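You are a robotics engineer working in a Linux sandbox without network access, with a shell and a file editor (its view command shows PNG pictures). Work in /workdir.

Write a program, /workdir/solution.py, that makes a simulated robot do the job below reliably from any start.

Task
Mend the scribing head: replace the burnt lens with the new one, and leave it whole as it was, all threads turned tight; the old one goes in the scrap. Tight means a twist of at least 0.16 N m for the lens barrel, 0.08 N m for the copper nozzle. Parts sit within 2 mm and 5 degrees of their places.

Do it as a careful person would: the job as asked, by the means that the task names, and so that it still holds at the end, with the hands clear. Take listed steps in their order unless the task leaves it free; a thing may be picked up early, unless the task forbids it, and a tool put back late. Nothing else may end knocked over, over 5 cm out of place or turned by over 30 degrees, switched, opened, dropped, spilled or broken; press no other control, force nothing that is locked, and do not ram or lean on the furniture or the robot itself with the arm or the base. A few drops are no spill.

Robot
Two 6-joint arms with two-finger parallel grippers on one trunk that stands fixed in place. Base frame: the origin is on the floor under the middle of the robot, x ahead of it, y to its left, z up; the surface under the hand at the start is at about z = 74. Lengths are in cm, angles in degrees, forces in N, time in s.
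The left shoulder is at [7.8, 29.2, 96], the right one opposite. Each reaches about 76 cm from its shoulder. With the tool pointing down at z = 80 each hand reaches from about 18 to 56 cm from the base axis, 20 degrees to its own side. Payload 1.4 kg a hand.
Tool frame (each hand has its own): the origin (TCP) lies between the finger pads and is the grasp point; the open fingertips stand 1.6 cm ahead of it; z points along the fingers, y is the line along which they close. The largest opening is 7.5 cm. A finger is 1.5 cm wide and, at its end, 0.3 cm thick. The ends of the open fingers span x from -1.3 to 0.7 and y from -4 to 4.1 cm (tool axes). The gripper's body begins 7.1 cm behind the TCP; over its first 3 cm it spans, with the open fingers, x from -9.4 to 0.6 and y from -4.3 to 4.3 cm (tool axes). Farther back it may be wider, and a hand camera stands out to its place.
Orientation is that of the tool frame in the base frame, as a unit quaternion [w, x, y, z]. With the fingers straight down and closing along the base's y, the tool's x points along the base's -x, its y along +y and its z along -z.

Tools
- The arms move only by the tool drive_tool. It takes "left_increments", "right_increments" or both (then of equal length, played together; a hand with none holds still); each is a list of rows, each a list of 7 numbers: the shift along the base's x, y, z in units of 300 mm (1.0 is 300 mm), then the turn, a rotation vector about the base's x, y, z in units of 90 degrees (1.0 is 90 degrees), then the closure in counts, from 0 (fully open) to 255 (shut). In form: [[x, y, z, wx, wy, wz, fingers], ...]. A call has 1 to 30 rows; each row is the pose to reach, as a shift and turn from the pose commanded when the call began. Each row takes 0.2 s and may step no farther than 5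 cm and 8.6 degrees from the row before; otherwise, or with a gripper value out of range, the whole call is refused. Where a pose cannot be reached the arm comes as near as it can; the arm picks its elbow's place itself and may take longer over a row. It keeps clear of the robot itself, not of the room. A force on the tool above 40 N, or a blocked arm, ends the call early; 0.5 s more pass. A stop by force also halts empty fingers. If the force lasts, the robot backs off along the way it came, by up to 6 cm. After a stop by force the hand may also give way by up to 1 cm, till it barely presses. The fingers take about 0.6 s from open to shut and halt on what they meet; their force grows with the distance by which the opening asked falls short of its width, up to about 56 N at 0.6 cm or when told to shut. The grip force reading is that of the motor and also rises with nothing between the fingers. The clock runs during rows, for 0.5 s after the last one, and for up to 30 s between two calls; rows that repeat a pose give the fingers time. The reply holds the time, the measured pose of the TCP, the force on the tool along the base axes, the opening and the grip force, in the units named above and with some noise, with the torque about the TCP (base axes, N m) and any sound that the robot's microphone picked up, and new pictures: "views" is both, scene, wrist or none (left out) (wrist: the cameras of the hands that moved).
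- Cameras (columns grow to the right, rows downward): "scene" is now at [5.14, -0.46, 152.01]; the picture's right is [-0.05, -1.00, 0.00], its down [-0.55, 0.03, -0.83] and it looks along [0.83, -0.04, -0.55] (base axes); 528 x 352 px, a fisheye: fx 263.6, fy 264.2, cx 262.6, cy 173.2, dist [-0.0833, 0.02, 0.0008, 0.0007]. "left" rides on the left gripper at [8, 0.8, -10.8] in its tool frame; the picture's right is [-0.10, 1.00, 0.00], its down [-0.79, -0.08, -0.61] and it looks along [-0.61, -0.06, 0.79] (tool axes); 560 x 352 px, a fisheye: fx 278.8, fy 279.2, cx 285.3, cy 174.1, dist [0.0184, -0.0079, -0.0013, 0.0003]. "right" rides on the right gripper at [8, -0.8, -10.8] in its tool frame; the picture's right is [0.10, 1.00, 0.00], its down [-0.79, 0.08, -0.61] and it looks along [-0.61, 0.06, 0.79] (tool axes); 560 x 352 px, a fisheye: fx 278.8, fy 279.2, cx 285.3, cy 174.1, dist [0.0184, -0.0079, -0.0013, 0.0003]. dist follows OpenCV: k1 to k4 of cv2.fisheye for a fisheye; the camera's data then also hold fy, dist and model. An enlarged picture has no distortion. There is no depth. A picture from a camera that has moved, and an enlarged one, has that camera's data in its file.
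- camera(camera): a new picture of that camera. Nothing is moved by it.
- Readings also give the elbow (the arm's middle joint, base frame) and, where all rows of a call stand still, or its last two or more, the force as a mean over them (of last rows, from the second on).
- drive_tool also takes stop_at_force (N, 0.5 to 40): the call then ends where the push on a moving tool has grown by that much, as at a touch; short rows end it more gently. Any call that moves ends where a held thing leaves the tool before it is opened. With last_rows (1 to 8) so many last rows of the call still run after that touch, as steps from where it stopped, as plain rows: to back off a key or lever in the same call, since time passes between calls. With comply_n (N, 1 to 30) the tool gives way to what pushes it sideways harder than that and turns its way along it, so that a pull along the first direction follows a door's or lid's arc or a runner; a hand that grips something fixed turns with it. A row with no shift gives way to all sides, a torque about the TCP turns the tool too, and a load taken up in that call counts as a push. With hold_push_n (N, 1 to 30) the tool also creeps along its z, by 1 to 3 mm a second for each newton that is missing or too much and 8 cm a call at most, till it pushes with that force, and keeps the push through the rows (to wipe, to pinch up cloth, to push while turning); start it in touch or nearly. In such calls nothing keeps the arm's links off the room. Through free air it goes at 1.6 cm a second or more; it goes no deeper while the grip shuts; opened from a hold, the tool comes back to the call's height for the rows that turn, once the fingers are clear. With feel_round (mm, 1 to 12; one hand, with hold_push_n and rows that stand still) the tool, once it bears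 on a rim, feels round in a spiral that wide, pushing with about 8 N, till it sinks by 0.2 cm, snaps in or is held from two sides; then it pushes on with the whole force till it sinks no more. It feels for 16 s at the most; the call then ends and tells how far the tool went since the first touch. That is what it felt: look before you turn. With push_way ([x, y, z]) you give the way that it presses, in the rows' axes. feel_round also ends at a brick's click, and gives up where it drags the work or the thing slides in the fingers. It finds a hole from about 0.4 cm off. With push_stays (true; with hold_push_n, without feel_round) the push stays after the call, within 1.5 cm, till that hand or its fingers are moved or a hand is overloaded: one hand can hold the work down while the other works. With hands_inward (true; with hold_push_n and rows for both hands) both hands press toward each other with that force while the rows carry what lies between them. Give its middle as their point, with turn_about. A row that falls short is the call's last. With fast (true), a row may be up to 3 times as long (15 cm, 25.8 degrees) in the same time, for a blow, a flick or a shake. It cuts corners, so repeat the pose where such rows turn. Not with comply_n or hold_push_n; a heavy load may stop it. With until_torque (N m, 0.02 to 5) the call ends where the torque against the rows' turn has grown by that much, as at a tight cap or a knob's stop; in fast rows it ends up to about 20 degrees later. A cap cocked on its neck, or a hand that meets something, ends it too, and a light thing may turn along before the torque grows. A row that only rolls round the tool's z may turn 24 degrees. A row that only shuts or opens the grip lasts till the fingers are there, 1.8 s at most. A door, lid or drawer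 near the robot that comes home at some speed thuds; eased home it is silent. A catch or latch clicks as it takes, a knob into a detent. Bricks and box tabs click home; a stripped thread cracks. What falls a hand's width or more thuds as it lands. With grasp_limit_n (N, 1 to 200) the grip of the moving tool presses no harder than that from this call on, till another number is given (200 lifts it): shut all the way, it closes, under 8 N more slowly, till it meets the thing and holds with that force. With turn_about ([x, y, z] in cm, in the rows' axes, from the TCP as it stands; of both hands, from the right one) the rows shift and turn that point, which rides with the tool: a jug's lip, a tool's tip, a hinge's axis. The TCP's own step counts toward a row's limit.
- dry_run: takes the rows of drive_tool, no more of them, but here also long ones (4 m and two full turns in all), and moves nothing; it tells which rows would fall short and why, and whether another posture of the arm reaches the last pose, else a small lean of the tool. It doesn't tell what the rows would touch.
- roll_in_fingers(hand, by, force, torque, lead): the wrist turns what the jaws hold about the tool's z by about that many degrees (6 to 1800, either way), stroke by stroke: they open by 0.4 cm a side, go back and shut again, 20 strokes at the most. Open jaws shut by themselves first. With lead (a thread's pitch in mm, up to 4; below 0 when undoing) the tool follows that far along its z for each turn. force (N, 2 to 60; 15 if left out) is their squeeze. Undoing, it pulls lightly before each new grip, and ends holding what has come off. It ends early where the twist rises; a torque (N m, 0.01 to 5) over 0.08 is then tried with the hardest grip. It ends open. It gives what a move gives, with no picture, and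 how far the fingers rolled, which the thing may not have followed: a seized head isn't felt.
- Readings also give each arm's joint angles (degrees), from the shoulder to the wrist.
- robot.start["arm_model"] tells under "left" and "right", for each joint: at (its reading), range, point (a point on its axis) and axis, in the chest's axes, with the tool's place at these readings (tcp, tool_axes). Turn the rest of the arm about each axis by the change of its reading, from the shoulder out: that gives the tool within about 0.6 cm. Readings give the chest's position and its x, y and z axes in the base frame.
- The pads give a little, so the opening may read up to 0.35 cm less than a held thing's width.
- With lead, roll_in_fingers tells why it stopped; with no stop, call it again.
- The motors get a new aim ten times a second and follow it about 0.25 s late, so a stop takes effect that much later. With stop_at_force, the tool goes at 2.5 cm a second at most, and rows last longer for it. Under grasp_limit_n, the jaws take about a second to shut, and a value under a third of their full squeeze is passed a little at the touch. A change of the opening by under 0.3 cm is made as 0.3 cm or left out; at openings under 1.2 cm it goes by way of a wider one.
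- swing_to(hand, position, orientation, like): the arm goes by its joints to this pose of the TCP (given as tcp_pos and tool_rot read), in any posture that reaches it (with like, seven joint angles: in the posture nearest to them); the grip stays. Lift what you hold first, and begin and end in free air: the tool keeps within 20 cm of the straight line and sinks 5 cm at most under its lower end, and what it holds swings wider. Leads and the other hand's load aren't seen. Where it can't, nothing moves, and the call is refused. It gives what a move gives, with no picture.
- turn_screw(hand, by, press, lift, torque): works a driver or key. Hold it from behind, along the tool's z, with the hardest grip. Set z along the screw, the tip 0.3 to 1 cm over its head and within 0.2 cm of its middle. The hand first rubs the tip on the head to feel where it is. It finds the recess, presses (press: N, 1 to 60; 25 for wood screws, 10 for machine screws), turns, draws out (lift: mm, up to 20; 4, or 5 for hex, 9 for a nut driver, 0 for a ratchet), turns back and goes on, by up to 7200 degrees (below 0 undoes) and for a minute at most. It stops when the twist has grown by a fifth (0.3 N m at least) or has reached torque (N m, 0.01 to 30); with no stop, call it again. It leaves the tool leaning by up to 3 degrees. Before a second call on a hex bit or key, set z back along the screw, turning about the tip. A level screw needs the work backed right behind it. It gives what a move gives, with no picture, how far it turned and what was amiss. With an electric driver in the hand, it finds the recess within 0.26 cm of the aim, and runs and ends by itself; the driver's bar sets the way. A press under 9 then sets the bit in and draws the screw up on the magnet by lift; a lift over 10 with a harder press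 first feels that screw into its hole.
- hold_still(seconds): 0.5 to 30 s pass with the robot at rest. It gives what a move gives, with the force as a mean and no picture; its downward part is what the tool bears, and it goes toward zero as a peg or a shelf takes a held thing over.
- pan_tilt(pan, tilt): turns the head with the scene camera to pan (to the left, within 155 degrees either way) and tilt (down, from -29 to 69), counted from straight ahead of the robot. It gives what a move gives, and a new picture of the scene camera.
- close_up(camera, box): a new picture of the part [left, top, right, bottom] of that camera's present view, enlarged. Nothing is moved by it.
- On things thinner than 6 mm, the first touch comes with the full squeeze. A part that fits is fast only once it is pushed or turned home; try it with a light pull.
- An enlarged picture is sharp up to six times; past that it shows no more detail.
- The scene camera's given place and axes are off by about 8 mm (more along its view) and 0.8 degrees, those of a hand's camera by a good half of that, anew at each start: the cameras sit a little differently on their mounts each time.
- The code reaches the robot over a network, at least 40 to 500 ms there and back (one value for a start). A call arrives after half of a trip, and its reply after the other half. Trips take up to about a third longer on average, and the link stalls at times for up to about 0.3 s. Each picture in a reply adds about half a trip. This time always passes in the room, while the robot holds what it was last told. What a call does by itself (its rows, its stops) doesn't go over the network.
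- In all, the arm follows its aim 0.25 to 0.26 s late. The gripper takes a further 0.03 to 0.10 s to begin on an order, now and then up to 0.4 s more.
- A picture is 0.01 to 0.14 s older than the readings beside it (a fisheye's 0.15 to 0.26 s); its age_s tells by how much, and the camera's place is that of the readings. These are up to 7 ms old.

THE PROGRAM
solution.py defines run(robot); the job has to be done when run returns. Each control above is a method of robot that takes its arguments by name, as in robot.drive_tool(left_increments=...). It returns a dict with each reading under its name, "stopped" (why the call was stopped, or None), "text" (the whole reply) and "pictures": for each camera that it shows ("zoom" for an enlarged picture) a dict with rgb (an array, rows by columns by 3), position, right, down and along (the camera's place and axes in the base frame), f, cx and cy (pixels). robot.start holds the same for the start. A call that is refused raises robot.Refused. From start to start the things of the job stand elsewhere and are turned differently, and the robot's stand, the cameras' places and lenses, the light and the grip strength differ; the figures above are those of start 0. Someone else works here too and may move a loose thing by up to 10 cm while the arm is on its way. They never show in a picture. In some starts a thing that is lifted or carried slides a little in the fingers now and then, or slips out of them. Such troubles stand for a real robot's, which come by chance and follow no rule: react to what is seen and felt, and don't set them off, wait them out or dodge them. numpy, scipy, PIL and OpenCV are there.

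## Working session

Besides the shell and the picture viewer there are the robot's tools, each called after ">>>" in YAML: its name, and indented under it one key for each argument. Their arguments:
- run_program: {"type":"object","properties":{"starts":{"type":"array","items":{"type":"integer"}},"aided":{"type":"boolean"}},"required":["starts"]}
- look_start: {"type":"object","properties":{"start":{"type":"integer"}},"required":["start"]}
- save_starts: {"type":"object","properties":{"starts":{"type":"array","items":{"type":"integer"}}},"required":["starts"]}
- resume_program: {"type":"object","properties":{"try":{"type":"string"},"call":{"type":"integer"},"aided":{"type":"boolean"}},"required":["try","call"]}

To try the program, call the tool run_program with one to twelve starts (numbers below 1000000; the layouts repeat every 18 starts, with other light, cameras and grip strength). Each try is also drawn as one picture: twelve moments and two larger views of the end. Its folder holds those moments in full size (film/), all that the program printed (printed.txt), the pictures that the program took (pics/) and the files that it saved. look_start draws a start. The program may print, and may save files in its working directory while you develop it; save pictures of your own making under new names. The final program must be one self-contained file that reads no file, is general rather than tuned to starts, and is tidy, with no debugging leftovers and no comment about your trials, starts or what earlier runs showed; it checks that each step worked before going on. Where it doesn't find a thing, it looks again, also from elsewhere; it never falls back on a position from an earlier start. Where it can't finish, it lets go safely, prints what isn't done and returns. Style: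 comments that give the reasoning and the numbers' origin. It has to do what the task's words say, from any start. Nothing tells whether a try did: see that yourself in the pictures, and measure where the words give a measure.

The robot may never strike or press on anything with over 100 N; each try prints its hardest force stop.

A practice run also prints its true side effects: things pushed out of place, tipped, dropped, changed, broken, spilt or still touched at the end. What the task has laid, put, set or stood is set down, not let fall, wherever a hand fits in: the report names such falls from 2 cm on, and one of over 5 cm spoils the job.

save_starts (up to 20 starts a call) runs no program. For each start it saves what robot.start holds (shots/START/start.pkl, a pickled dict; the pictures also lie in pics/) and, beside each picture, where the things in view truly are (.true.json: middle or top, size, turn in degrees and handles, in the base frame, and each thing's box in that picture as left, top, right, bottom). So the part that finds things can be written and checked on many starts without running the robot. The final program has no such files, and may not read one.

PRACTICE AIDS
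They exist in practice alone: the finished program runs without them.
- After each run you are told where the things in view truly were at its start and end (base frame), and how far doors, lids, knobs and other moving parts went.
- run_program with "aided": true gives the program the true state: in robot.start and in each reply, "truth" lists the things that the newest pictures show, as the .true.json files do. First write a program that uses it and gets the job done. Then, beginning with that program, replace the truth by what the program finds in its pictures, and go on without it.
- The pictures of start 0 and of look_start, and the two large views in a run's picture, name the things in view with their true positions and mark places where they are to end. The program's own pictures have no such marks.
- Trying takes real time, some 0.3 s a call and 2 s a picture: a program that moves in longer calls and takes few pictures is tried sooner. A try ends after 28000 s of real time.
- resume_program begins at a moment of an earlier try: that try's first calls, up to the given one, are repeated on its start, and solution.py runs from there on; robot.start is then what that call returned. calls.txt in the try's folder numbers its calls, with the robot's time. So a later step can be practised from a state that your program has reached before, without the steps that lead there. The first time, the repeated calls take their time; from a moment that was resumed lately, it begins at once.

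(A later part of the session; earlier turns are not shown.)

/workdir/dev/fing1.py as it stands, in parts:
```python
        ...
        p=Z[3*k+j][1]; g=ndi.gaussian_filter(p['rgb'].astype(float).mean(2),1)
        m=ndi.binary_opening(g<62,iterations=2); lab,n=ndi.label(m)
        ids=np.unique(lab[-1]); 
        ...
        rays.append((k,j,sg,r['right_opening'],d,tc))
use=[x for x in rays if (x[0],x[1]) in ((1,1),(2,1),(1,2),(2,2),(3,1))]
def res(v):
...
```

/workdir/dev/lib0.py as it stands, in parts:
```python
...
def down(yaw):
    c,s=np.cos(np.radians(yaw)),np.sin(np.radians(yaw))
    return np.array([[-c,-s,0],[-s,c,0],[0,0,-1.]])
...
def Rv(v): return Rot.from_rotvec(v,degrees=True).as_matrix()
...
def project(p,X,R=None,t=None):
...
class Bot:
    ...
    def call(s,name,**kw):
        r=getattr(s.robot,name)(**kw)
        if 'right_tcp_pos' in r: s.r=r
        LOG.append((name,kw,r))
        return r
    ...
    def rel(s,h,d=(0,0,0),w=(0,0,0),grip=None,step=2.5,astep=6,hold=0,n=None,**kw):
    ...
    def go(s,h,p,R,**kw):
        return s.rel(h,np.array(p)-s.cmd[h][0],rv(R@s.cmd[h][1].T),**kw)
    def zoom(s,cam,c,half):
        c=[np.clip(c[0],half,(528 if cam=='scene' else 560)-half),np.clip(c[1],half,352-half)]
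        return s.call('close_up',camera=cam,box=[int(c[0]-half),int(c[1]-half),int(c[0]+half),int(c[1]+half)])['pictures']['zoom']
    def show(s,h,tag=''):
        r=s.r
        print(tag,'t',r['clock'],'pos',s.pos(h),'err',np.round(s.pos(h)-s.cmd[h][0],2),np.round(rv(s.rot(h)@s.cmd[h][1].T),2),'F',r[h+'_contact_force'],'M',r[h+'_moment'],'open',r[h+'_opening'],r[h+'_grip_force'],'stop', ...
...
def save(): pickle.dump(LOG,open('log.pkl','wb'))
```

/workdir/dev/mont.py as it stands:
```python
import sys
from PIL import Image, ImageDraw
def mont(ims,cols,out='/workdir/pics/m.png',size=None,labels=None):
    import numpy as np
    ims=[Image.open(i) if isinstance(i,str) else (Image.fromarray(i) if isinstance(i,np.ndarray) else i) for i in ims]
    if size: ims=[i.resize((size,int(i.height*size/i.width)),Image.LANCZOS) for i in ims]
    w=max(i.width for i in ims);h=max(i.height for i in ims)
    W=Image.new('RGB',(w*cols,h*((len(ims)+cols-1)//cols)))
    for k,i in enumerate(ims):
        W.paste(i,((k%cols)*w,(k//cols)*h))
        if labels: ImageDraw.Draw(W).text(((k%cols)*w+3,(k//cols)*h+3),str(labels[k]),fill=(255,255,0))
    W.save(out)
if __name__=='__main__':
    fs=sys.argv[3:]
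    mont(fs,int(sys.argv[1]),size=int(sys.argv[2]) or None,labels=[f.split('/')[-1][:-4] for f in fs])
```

View /workdir/pics/m.png

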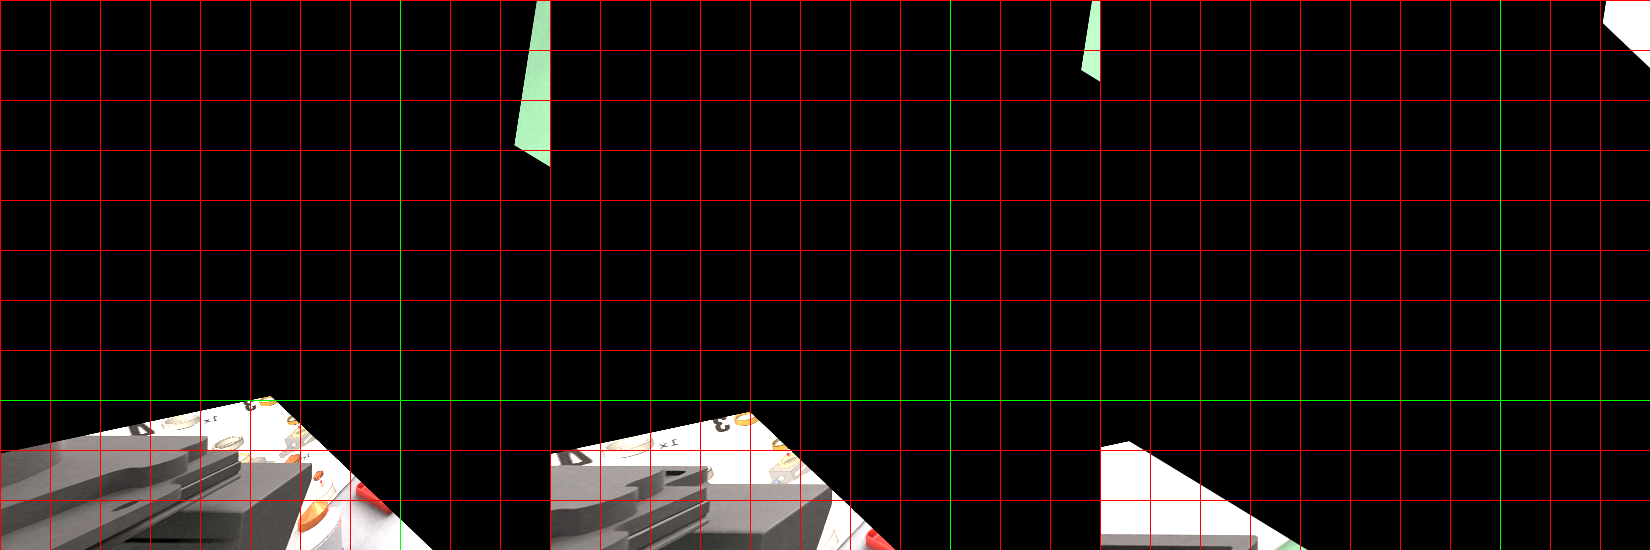

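```bash
cd /workdir; sed -i 's/m=ndi.binary_opening(g<62,iterations=2); lab/m=g<62; m[:,:215 if j==1 else 0]=0; m=ndi.binary_opening(m,iterations=2); lab/' dev/fing1.py; sed -i 's/in ((1,1),(2,1),(1,2),(2,2),(3,1))/in ((1,1),(2,1),(1,2),(2,2),(3,1),(3,2))/' dev/fing1.py; python3 dev/fing1.py
```

```text
0 1 7.49 229.0 147 [  7.92  -0.8  -10.6 ] [-0.5991 -0.2172  1.    ]
0 2 7.49 553.5974025974026 74 [  7.92  -0.8  -10.6 ] [-0.4894  0.382   1.    ]
1 1 5.69 324.92763157894734 155 [  7.91  -0.77 -10.6 ] [-0.5989 -0.1507  1.    ]
1 2 5.69 409.26666666666665 201 [  7.91  -0.77 -10.6 ] [-0.5976  0.3046  1.    ]
2 1 3.71 430.0486111111111 163 [  7.89  -0.79 -10.6 ] [-0.5992 -0.0746  1.    ]
2 2 3.71 305.7875 192 [  7.89  -0.79 -10.6 ] [-0.598   0.2298  1.    ]
3 1 1.91 524.2649006622516 171 [  7.89  -0.79 -10.61] [-0.5994 -0.0063  1.    ]
3 2 1.91 212.2012195121951 186 [  7.89  -0.79 -10.61] [-0.5994  0.1624  1.    ]
4 1 0.0 556.0909090909091 363 [  7.89  -0.79 -10.61] [-0.773   0.0296  1.    ]
4 2 0.0 94.1201923076923 175 [  7.89  -0.79 -10.61] [-0.5983  0.0774  1.    ]
[0.00750567 0.23896099 2.56997555 0.1538863 ] [-0.004  0.01  -0.001 -0.003  0.023 -0.009  0.002 -0.008  0.     0.008
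  0.005  0.004  0.002 -0.016  0.001 -0.003 -0.015  0.001]
```

View /workdir/pics/m.png

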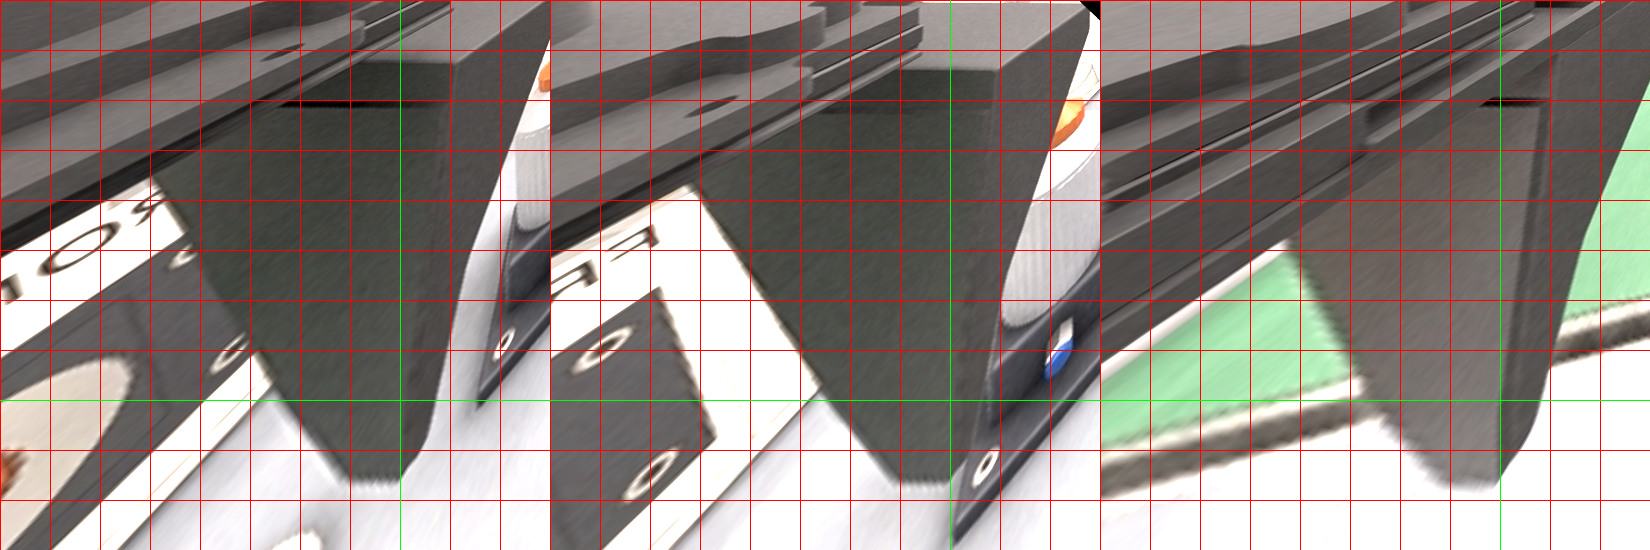

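```bash
cd /workdir; cat > dev/ba2.py <<'EOF'
import pickle,sys
sys.path.insert(0,'/workdir/dev')
from lib0 import *
from mont import mont
from scipy.optimize import least_squares
from scipy import ndimage as ndi
from PIL import Image
L=pickle.load(open('runs/005_start2/log.pkl','rb'))
P={i:r['pictures']['zoom'] for i,(n,k,r) in enumerate(L) if n=='close_up' and k['camera']=='right'}
for i,box in ((69,(120,0,480,360)),(73,(80,0,460,380)),(49,(150,130,450,480)),(61,(100,100,400,400))):
    Image.fromarray(P[i]['rgb']).crop(box).resize((800,int(800*(box[3]-box[1])/(box[2]-box[0]))),Image.BICUBIC).point(lambda v:255*(v/200)**0.7).save(f'pics/t{i}.png')
mont([f'pics/t{i}.png' for i in (69,73,49,61)],2)
EOF
python3 dev/ba2.py
```

```text
(no output)
```

View /workdir/pics/m.png

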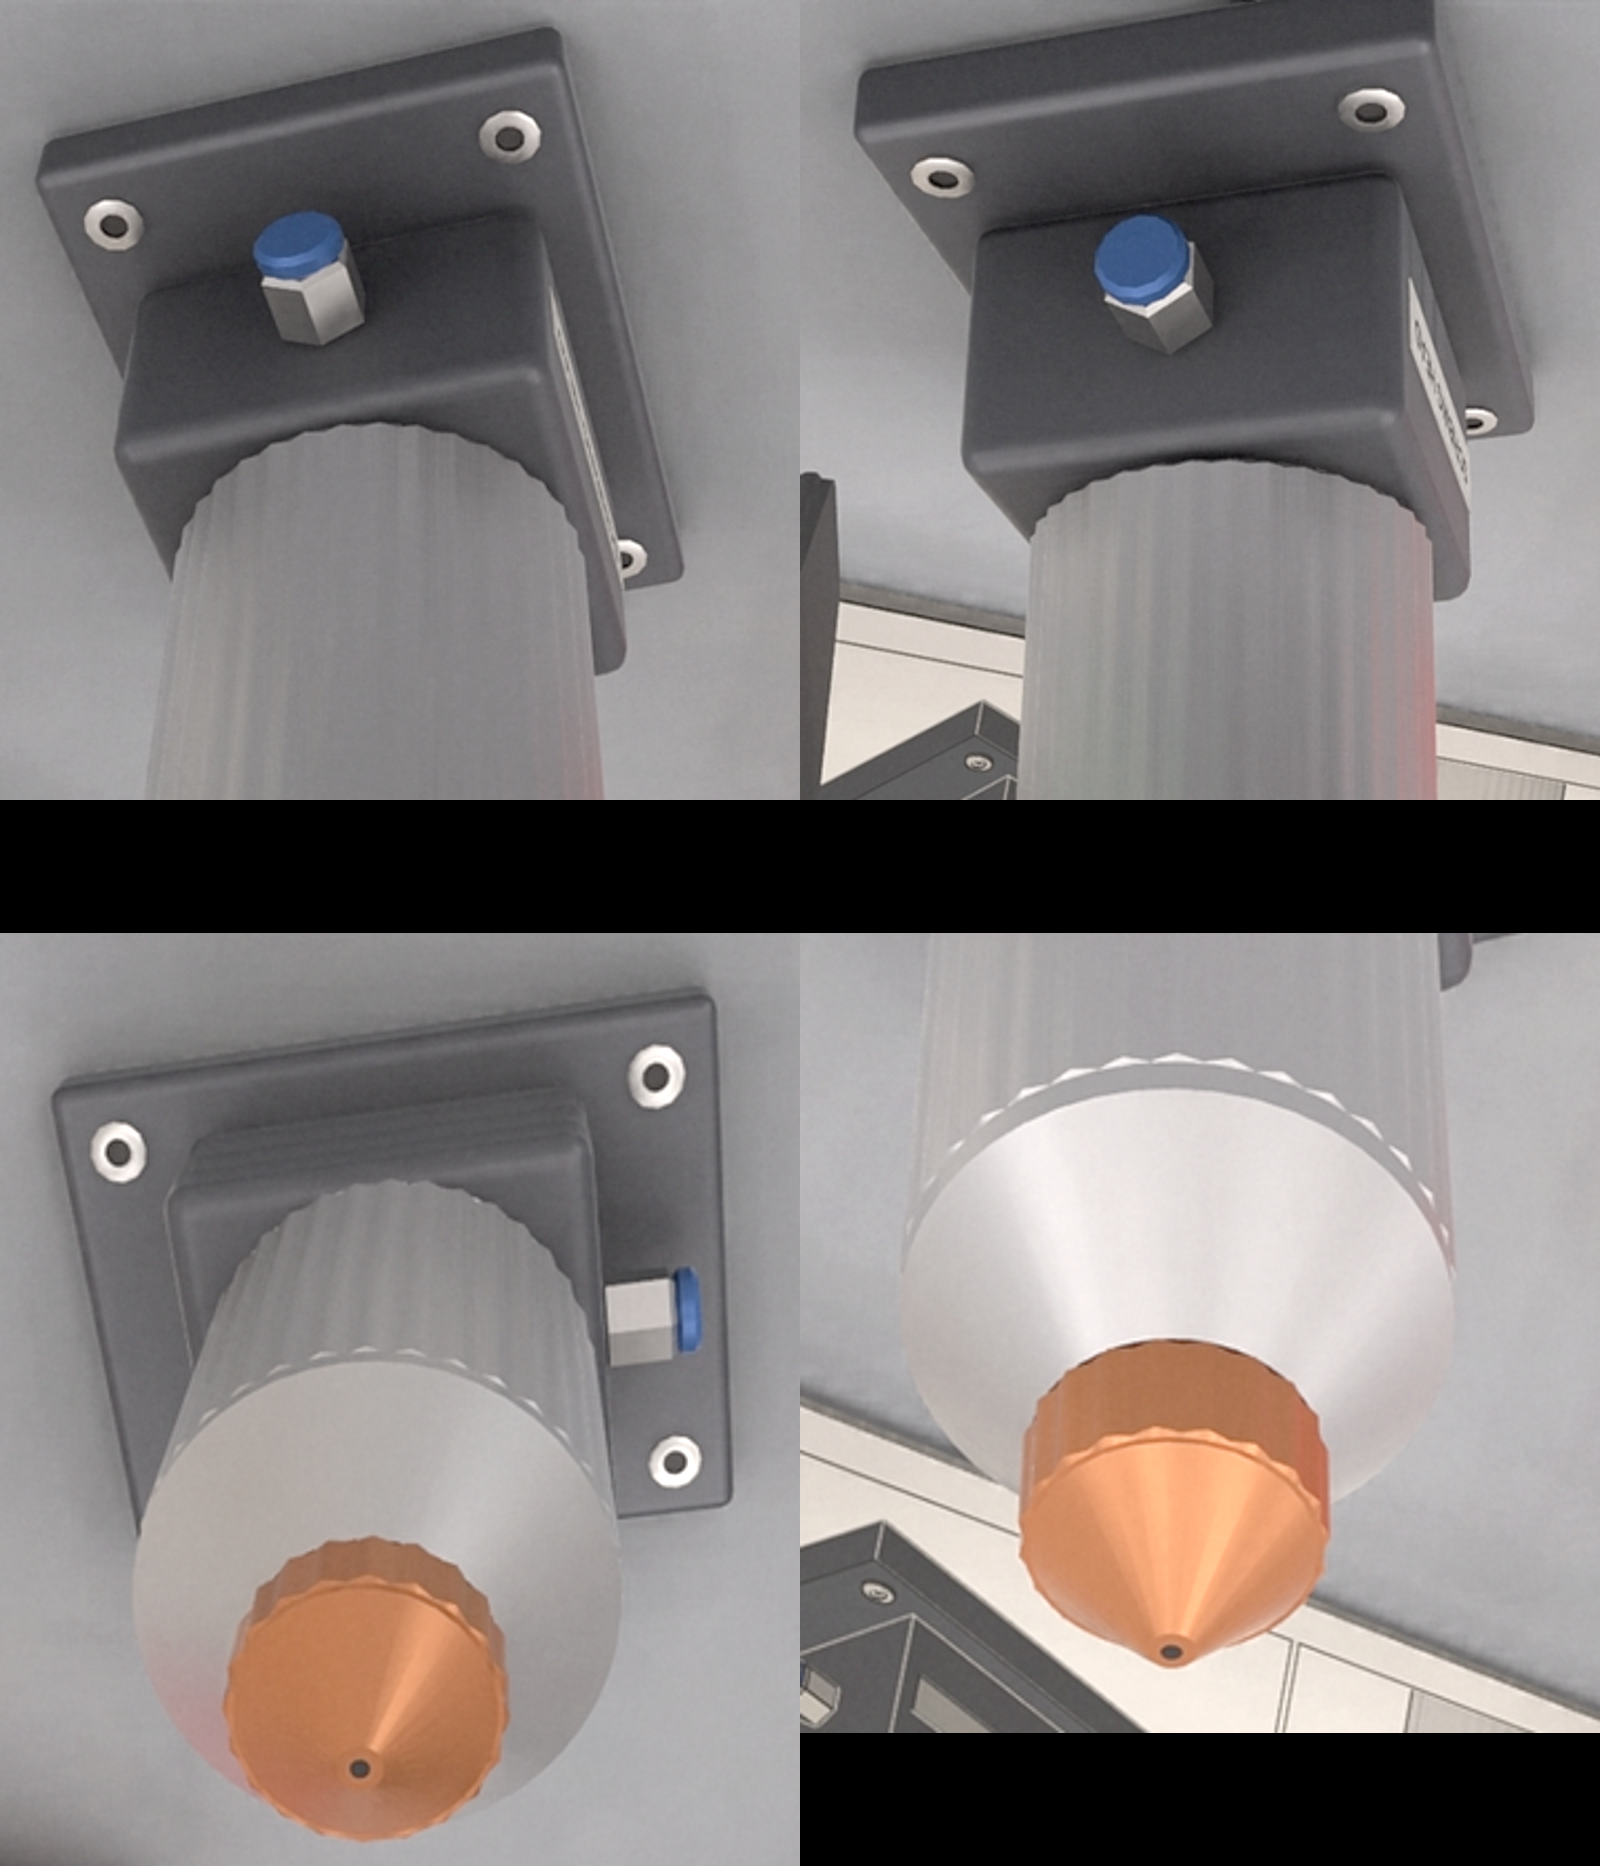

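```bash
cd /workdir; cat > dev/e3.py <<'EOF'
def tr(r):
    for t in r.get('truth',[]):
        if any(k in t['name'] for k in ('lens','nozzle','ring','spacer','window')) and 'coaster' not in t['name']: print('    ',t)
def look(b,X,half=80):
    r=b.call('camera',camera='right'); pic=r['pictures']['right']; tr(r)
    b.zoom('right',project(pic,X)[0],half)
def extra(r): print('   >>',[l for l in r['text'].split('\n') if not l.startswith(('left','right_','chest','head pan','clock'))])
def run(robot):
    b=Bot(robot)
    H=np.array([40.4,-15.5,74.])
    b.call('pan_tilt',pan=-20,tilt=62)
    R=Rv([-1.24,2.12,0])@down(23)
    b.go('right',[40.68,-15.91,94],R,hold=2); b.show('right')
    look(b,H+[0,0,6])
    b.go('right',[40.68,-15.91,83],R,hold=2,step=1.5,stop_at_force=15); b.show('right')
    look(b,H+[0,0,6],100)
    r=b.rel('right',grip=255,hold=3,grasp_limit_n=15); b.show('right'); extra(r)
    look(b,H+[0,0,6],100)
    for i in range(2):
        r=b.call('roll_in_fingers',hand='right',by=-180,force=30,lead=-1.5); b.show('right'); extra(r)
        look(b,H+[0,0,6],100)
    save()
EOF
cat dev/lib0.py dev/e3.py > solution.py
```

```text
(no output)
```

>>> run_program:
  starts: [2]
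  aided: true

```text
start 2: the program ran to its end; ended at 116 s after 16 calls; force stops 0; side effects: lh barrel is still touched; picture: runs/006_start2/film.png
truly, at the start (base frame, cm): scribing head middle [40.4, -15.5, 76.6], turned -141.0 degrees; lens middle [36.5, -33.1, 74.9], turned 148.0 degrees; lens barrel middle [40.4, -15.5, 82.7], turned -141.0 degrees; copper nozzle middle [40.4, -15.5, 87.5], turned -141.0 degrees; scrap top [42.3, 2.1, 74.4], turned 108.0 degrees; red hose plug middle [35.3, 36.8, 74.7], turned -180.0 degrees; green hose plug middle [31.1, 38.3, 74.7], turned -180.0 degrees; yellow hose plug middle [39.5, 38.3, 74.7], turned -180.0 degrees; lens coaster middle [43.5, -26.0, 74.3], turned -90.0 degrees; white hose plug middle [43.7, 36.8, 74.7], turned -180.0 degrees; blue hose plug middle [47.9, 38.3, 74.7], turned -180.0 degrees; leaflet middle [60.5, -12.2, 88.3], turned -94.0 degrees; scrap tray middle [42.3, 2.1, 75.1], turned -72.0 degrees
truly, at the end (base frame, cm): scribing head middle [40.0, -15.4, 76.6], turned -127.0 degrees; lens middle [36.5, -33.1, 74.9], turned 148.0 degrees; lens barrel middle [40.0, -15.4, 82.8], turned -25.0 degrees; copper nozzle middle [40.0, -15.4, 87.5], turned -25.0 degrees; scrap top [42.3, 2.1, 74.4], turned 108.0 degrees; lens coaster middle [43.5, -26.0, 74.3], turned -90.0 degrees; scrap tray middle [42.3, 2.1, 75.1], turned -72.0 degrees; leaflet middle [60.5, -12.2, 88.3], turned -94.0 degrees; red hose plug middle [35.3, 36.8, 74.7], turned -180.0 degrees; green hose plug middle [31.1, 38.3, 74.7], turned -180.0 degrees; yellow hose plug middle [39.5, 38.3, 74.7], turned -180.0 degrees; white hose plug middle [43.7, 36.8, 74.7], turned -180.0 degrees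; blue hose plug middle [47.9, 38.3, 74.7], turned -180.0 degrees
tilt': 0, 'foot_top_z': [86.5, 88.5]}
 t 9.7 pos [ 40.66 -15.94  83.08] err [-0.02 -0.03  0.08] [-0.   -0.03  0.07] F [-0.4, 0.3, 0.4] M [0.02, 0.02, 0.01] open 7.49 0.0 stop None
     {'name': 'lens', 'centre': [36.5, -33.1, 74.9], 'size': [3.5, 3.5, 1.8], 'yaw': 148.0, 'tilt': 0, 'foot_top_z': [74.0, 75.8]}
     {'name': 'lens barrel', 'centre': [40.4, -15.5, 82.7], 'size': [4.7, 4.7, 8.9], 'yaw': -141.0, 'tilt': 0, 'foot_top_z': [78.3, 87.1]}
     {'name': 'copper nozzle', 'centre': [40.4, -15.5, 87.5], 'size': [2.5, 2.4, 2.0], 'yaw': -141.0, 'tilt': 0, 'foot_top_z': [86.5, 88.5]}
 t 13.7 pos [ 40.68 -15.87  83.01] err [0.   0.04 0.01] [ 0.11 -0.01 -0.04] F [-0.3, -1.1, 0.1] M [0.08, -0.05, 0.0] open 4.61 17.4 stop None
   >> ["right joints allow a turn about the tool's z of: [120.0, -120.0]"]
     {'name': 'lens', 'centre': [36.5, -33.1, 74.9], 'size': [3.5, 3.5, 1.8], 'yaw': 148.0, 'tilt': 0, 'foot_top_z': [74.0, 75.8]}
     {'name': 'lens barrel', 'centre': [40.5, -15.5, 82.7], 'size': [4.7, 4.7, 8.9], 'yaw': -141.0, 'tilt': 0, 'foot_top_z': [78.3, 87.2]}
     {'name': 'copper nozzle', 'centre': [40.5, -15.5, 87.5], 'size': [2.5, 2.4, 2.0], 'yaw': -141.0, 'tilt': 0, 'foot_top_z': [86.5, 88.5]}
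 t 83.7 pos [ 40.62 -15.42  82.63] err [-0.06  0.49 -0.37] [  4.09   3.2  123.63] F [0.2, -0.3, 0.0] M [0.0, 0.03, -0.01] open 7.49 0.1 stop None
   >> ['fingers rolled: -103.0', 'strokes: 5']
     {'name': 'lens', 'centre': [36.5, -33.1, 74.9], 'size': [3.5, 3.5, 1.8], 'yaw': 148.0, 'tilt': 0, 'foot_top_z': [74.0, 75.8]}
     {'name': 'lens barrel', 'centre': [40.0, -15.3, 82.7], 'size': [4.7, 4.7, 8.9], 'yaw': -45.0, 'tilt': 0, 'foot_top_z': [78.3, 87.2]}
     {'name': 'copper nozzle', 'centre': [40.0, -15.3, 87.5], 'size': [2.5, 2.4, 2.0], 'yaw': -45.0, 'tilt': 0, 'foot_top_z': [86.5, 88.5]}
 t 115.4 pos [ 40.51 -15.48  82.93] err [-0.17  0.43 -0.07] [ 3.52  2.84 98.48] F [4.5, 3.3, 0.3] M [-0.11, 0.27, -0.1] open 4.61 28.0 stop the arm has no room for the strokes
   >> ['fingers rolled: -22.0', 'strokes: 3', 'stopped: the arm has no room for the strokes']
     {'name': 'lens', 'centre': [36.5, -33.1, 74.9], 'size': [3.5, 3.5, 1.8], 'yaw': 148.0, 'tilt': 0, 'foot_top_z': [74.0, 75.8]}
     {'name': 'lens barrel', 'centre': [40.0, -15.4, 82.8], 'size': [4.7, 4.7, 8.9], 'yaw': -25.0, 'tilt': 0, 'foot_top_z': [78.3, 87.2]}
     {'name': 'copper nozzle', 'centre': [40.0, -15.4, 87.5], 'size': [2.5, 2.4, 2.0], 'yaw': -25.0, 'tilt': 0, 'foot_top_z': [86.5, 88.5]}
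```

```bash
cd /workdir/runs/006_start2; cat printed.txt | cut -c1-200 | head -8; python3 - <<'EOF'
import pickle
L=pickle.load(open('log.pkl','rb'))
for n,k,r in L:
    if n=='roll_in_fingers': print(r['text'])
EOF
python3 /workdir/dev/mont.py 3 0 pics/*zoom.png
```

```text
 t 3.7 pos [ 40.57 -16.03  93.91] err [-0.11 -0.12 -0.09] [-0.01 -0.04 -0.15] F [-2.4, -0.9, 0.6] M [-0.01, -0.03, -0.02] open 7.49 0.0 stop None
     {'name': 'lens', 'centre': [36.5, -33.1, 74.9], 'size': [3.5, 3.5, 1.8], 'yaw': 148.0, 'tilt': 0, 'foot_top_z': [74.0, 75.8]}
     {'name': 'lens barrel', 'centre': [40.4, -15.5, 82.7], 'size': [4.7, 4.7, 8.9], 'yaw': -141.0, 'tilt': 0, 'foot_top_z': [78.3, 87.1]}
     {'name': 'copper nozzle', 'centre': [40.4, -15.5, 87.5], 'size': [2.5, 2.4, 2.0], 'yaw': -141.0, 'tilt': 0, 'foot_top_z': [86.5, 88.5]}
 t 9.7 pos [ 40.66 -15.94  83.08] err [-0.02 -0.03  0.08] [-0.   -0.03  0.07] F [-0.4, 0.3, 0.4] M [0.02, 0.02, 0.01] open 7.49 0.0 stop None
     {'name': 'lens', 'centre': [36.5, -33.1, 74.9], 'size': [3.5, 3.5, 1.8], 'yaw': 148.0, 'tilt': 0, 'foot_top_z': [74.0, 75.8]}
     {'name': 'lens barrel', 'centre': [40.4, -15.5, 82.7], 'size': [4.7, 4.7, 8.9], 'yaw': -141.0, 'tilt': 0, 'foot_top_z': [78.3, 87.1]}
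     {'name': 'copper nozzle', 'centre': [40.4, -15.5, 87.5], 'size': [2.5, 2.4, 2.0], 'yaw': -141.0, 'tilt': 0, 'foot_top_z': [86.5, 88.5]}
clock: 83.7
left_tcp_pos: [30.77, 29.92, 101.21]
left_tool_rot: [0.001, 0.002, 1.0, -0.001]
left_contact_force: [-0.3, 0.8, -0.4]
left_mean force: [0.18, -0.05, -0.28]
left_moment: [0.03, 0.02, -0.01]
left_opening: 7.49
left_grip_force: 0.0
left_joint angles: [0.1, 4.5, 0.0, 92.6, 82.8, 89.9, -0.1]
left_elbow: [10.11, 30.01, 122.3]
right_tcp_pos: [40.62, -15.42, 82.63]
right_tool_rot: [0.02, 0.958, -0.286, -0.012]
right_contact_force: [0.2, -0.3, 0.0]
right_mean force: [-0.34, -0.32, 0.25]
right_moment: [0.0, 0.03, -0.01]
right_opening: 7.49
right_grip_force: 0.1
right_joint angles: [29.1, 28.3, 0.0, 105.4, 49.0, 90.6, -117.6]
right_elbow: [18.7, -22.98, 119.31]
chest position: [-0.01, -0.02, 96.01]
chest axes: [[1.0, 0.0, 0.0], [0.0, 1.0, 0.0], [0.0, 0.0, 1.0]]
head pan, tilt: [-19.9, 62.0]
fingers rolled: -103.0
strokes: 5
clock: 115.4
left_tcp_pos: [30.77, 29.92, 101.21]
left_tool_rot: [0.001, 0.002, 1.0, -0.001]
left_contact_force: [-0.3, 0.2, -0.5]
left_moment: [-0.02, -0.05, 0.0]
left_opening: 7.49
left_grip_force: 0.1
left_joint angles: [0.1, 4.5, 0.0, 92.6, 82.8, 89.9, -0.2]
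left_elbow: [10.11, 30.01, 122.3]
right_tcp_pos: [40.51, -15.48, 82.93]
right_tool_rot: [0.024, 0.873, -0.488, -0.011]
right_contact_force: [4.5, 3.3, 0.3]
right_moment: [-0.11, 0.27, -0.1]
right_opening: 4.61
right_grip_force: 28.0
right_joint angles: [29.7, 31.7, 0.0, 99.3, 52.0, 90.3, -92.0]
right_elbow: [19.8, -22.08, 118.49]
chest position: [-0.01, -0.02, 96.01]
chest axes: [[1.0, 0.0, 0.0], [0.0, 1.0, 0.0], [0.0, 0.0, 1.0]]
head pan, tilt: [-19.9, 62.0]
fingers rolled: -22.0
strokes: 3
stopped: the arm has no room for the strokes
```

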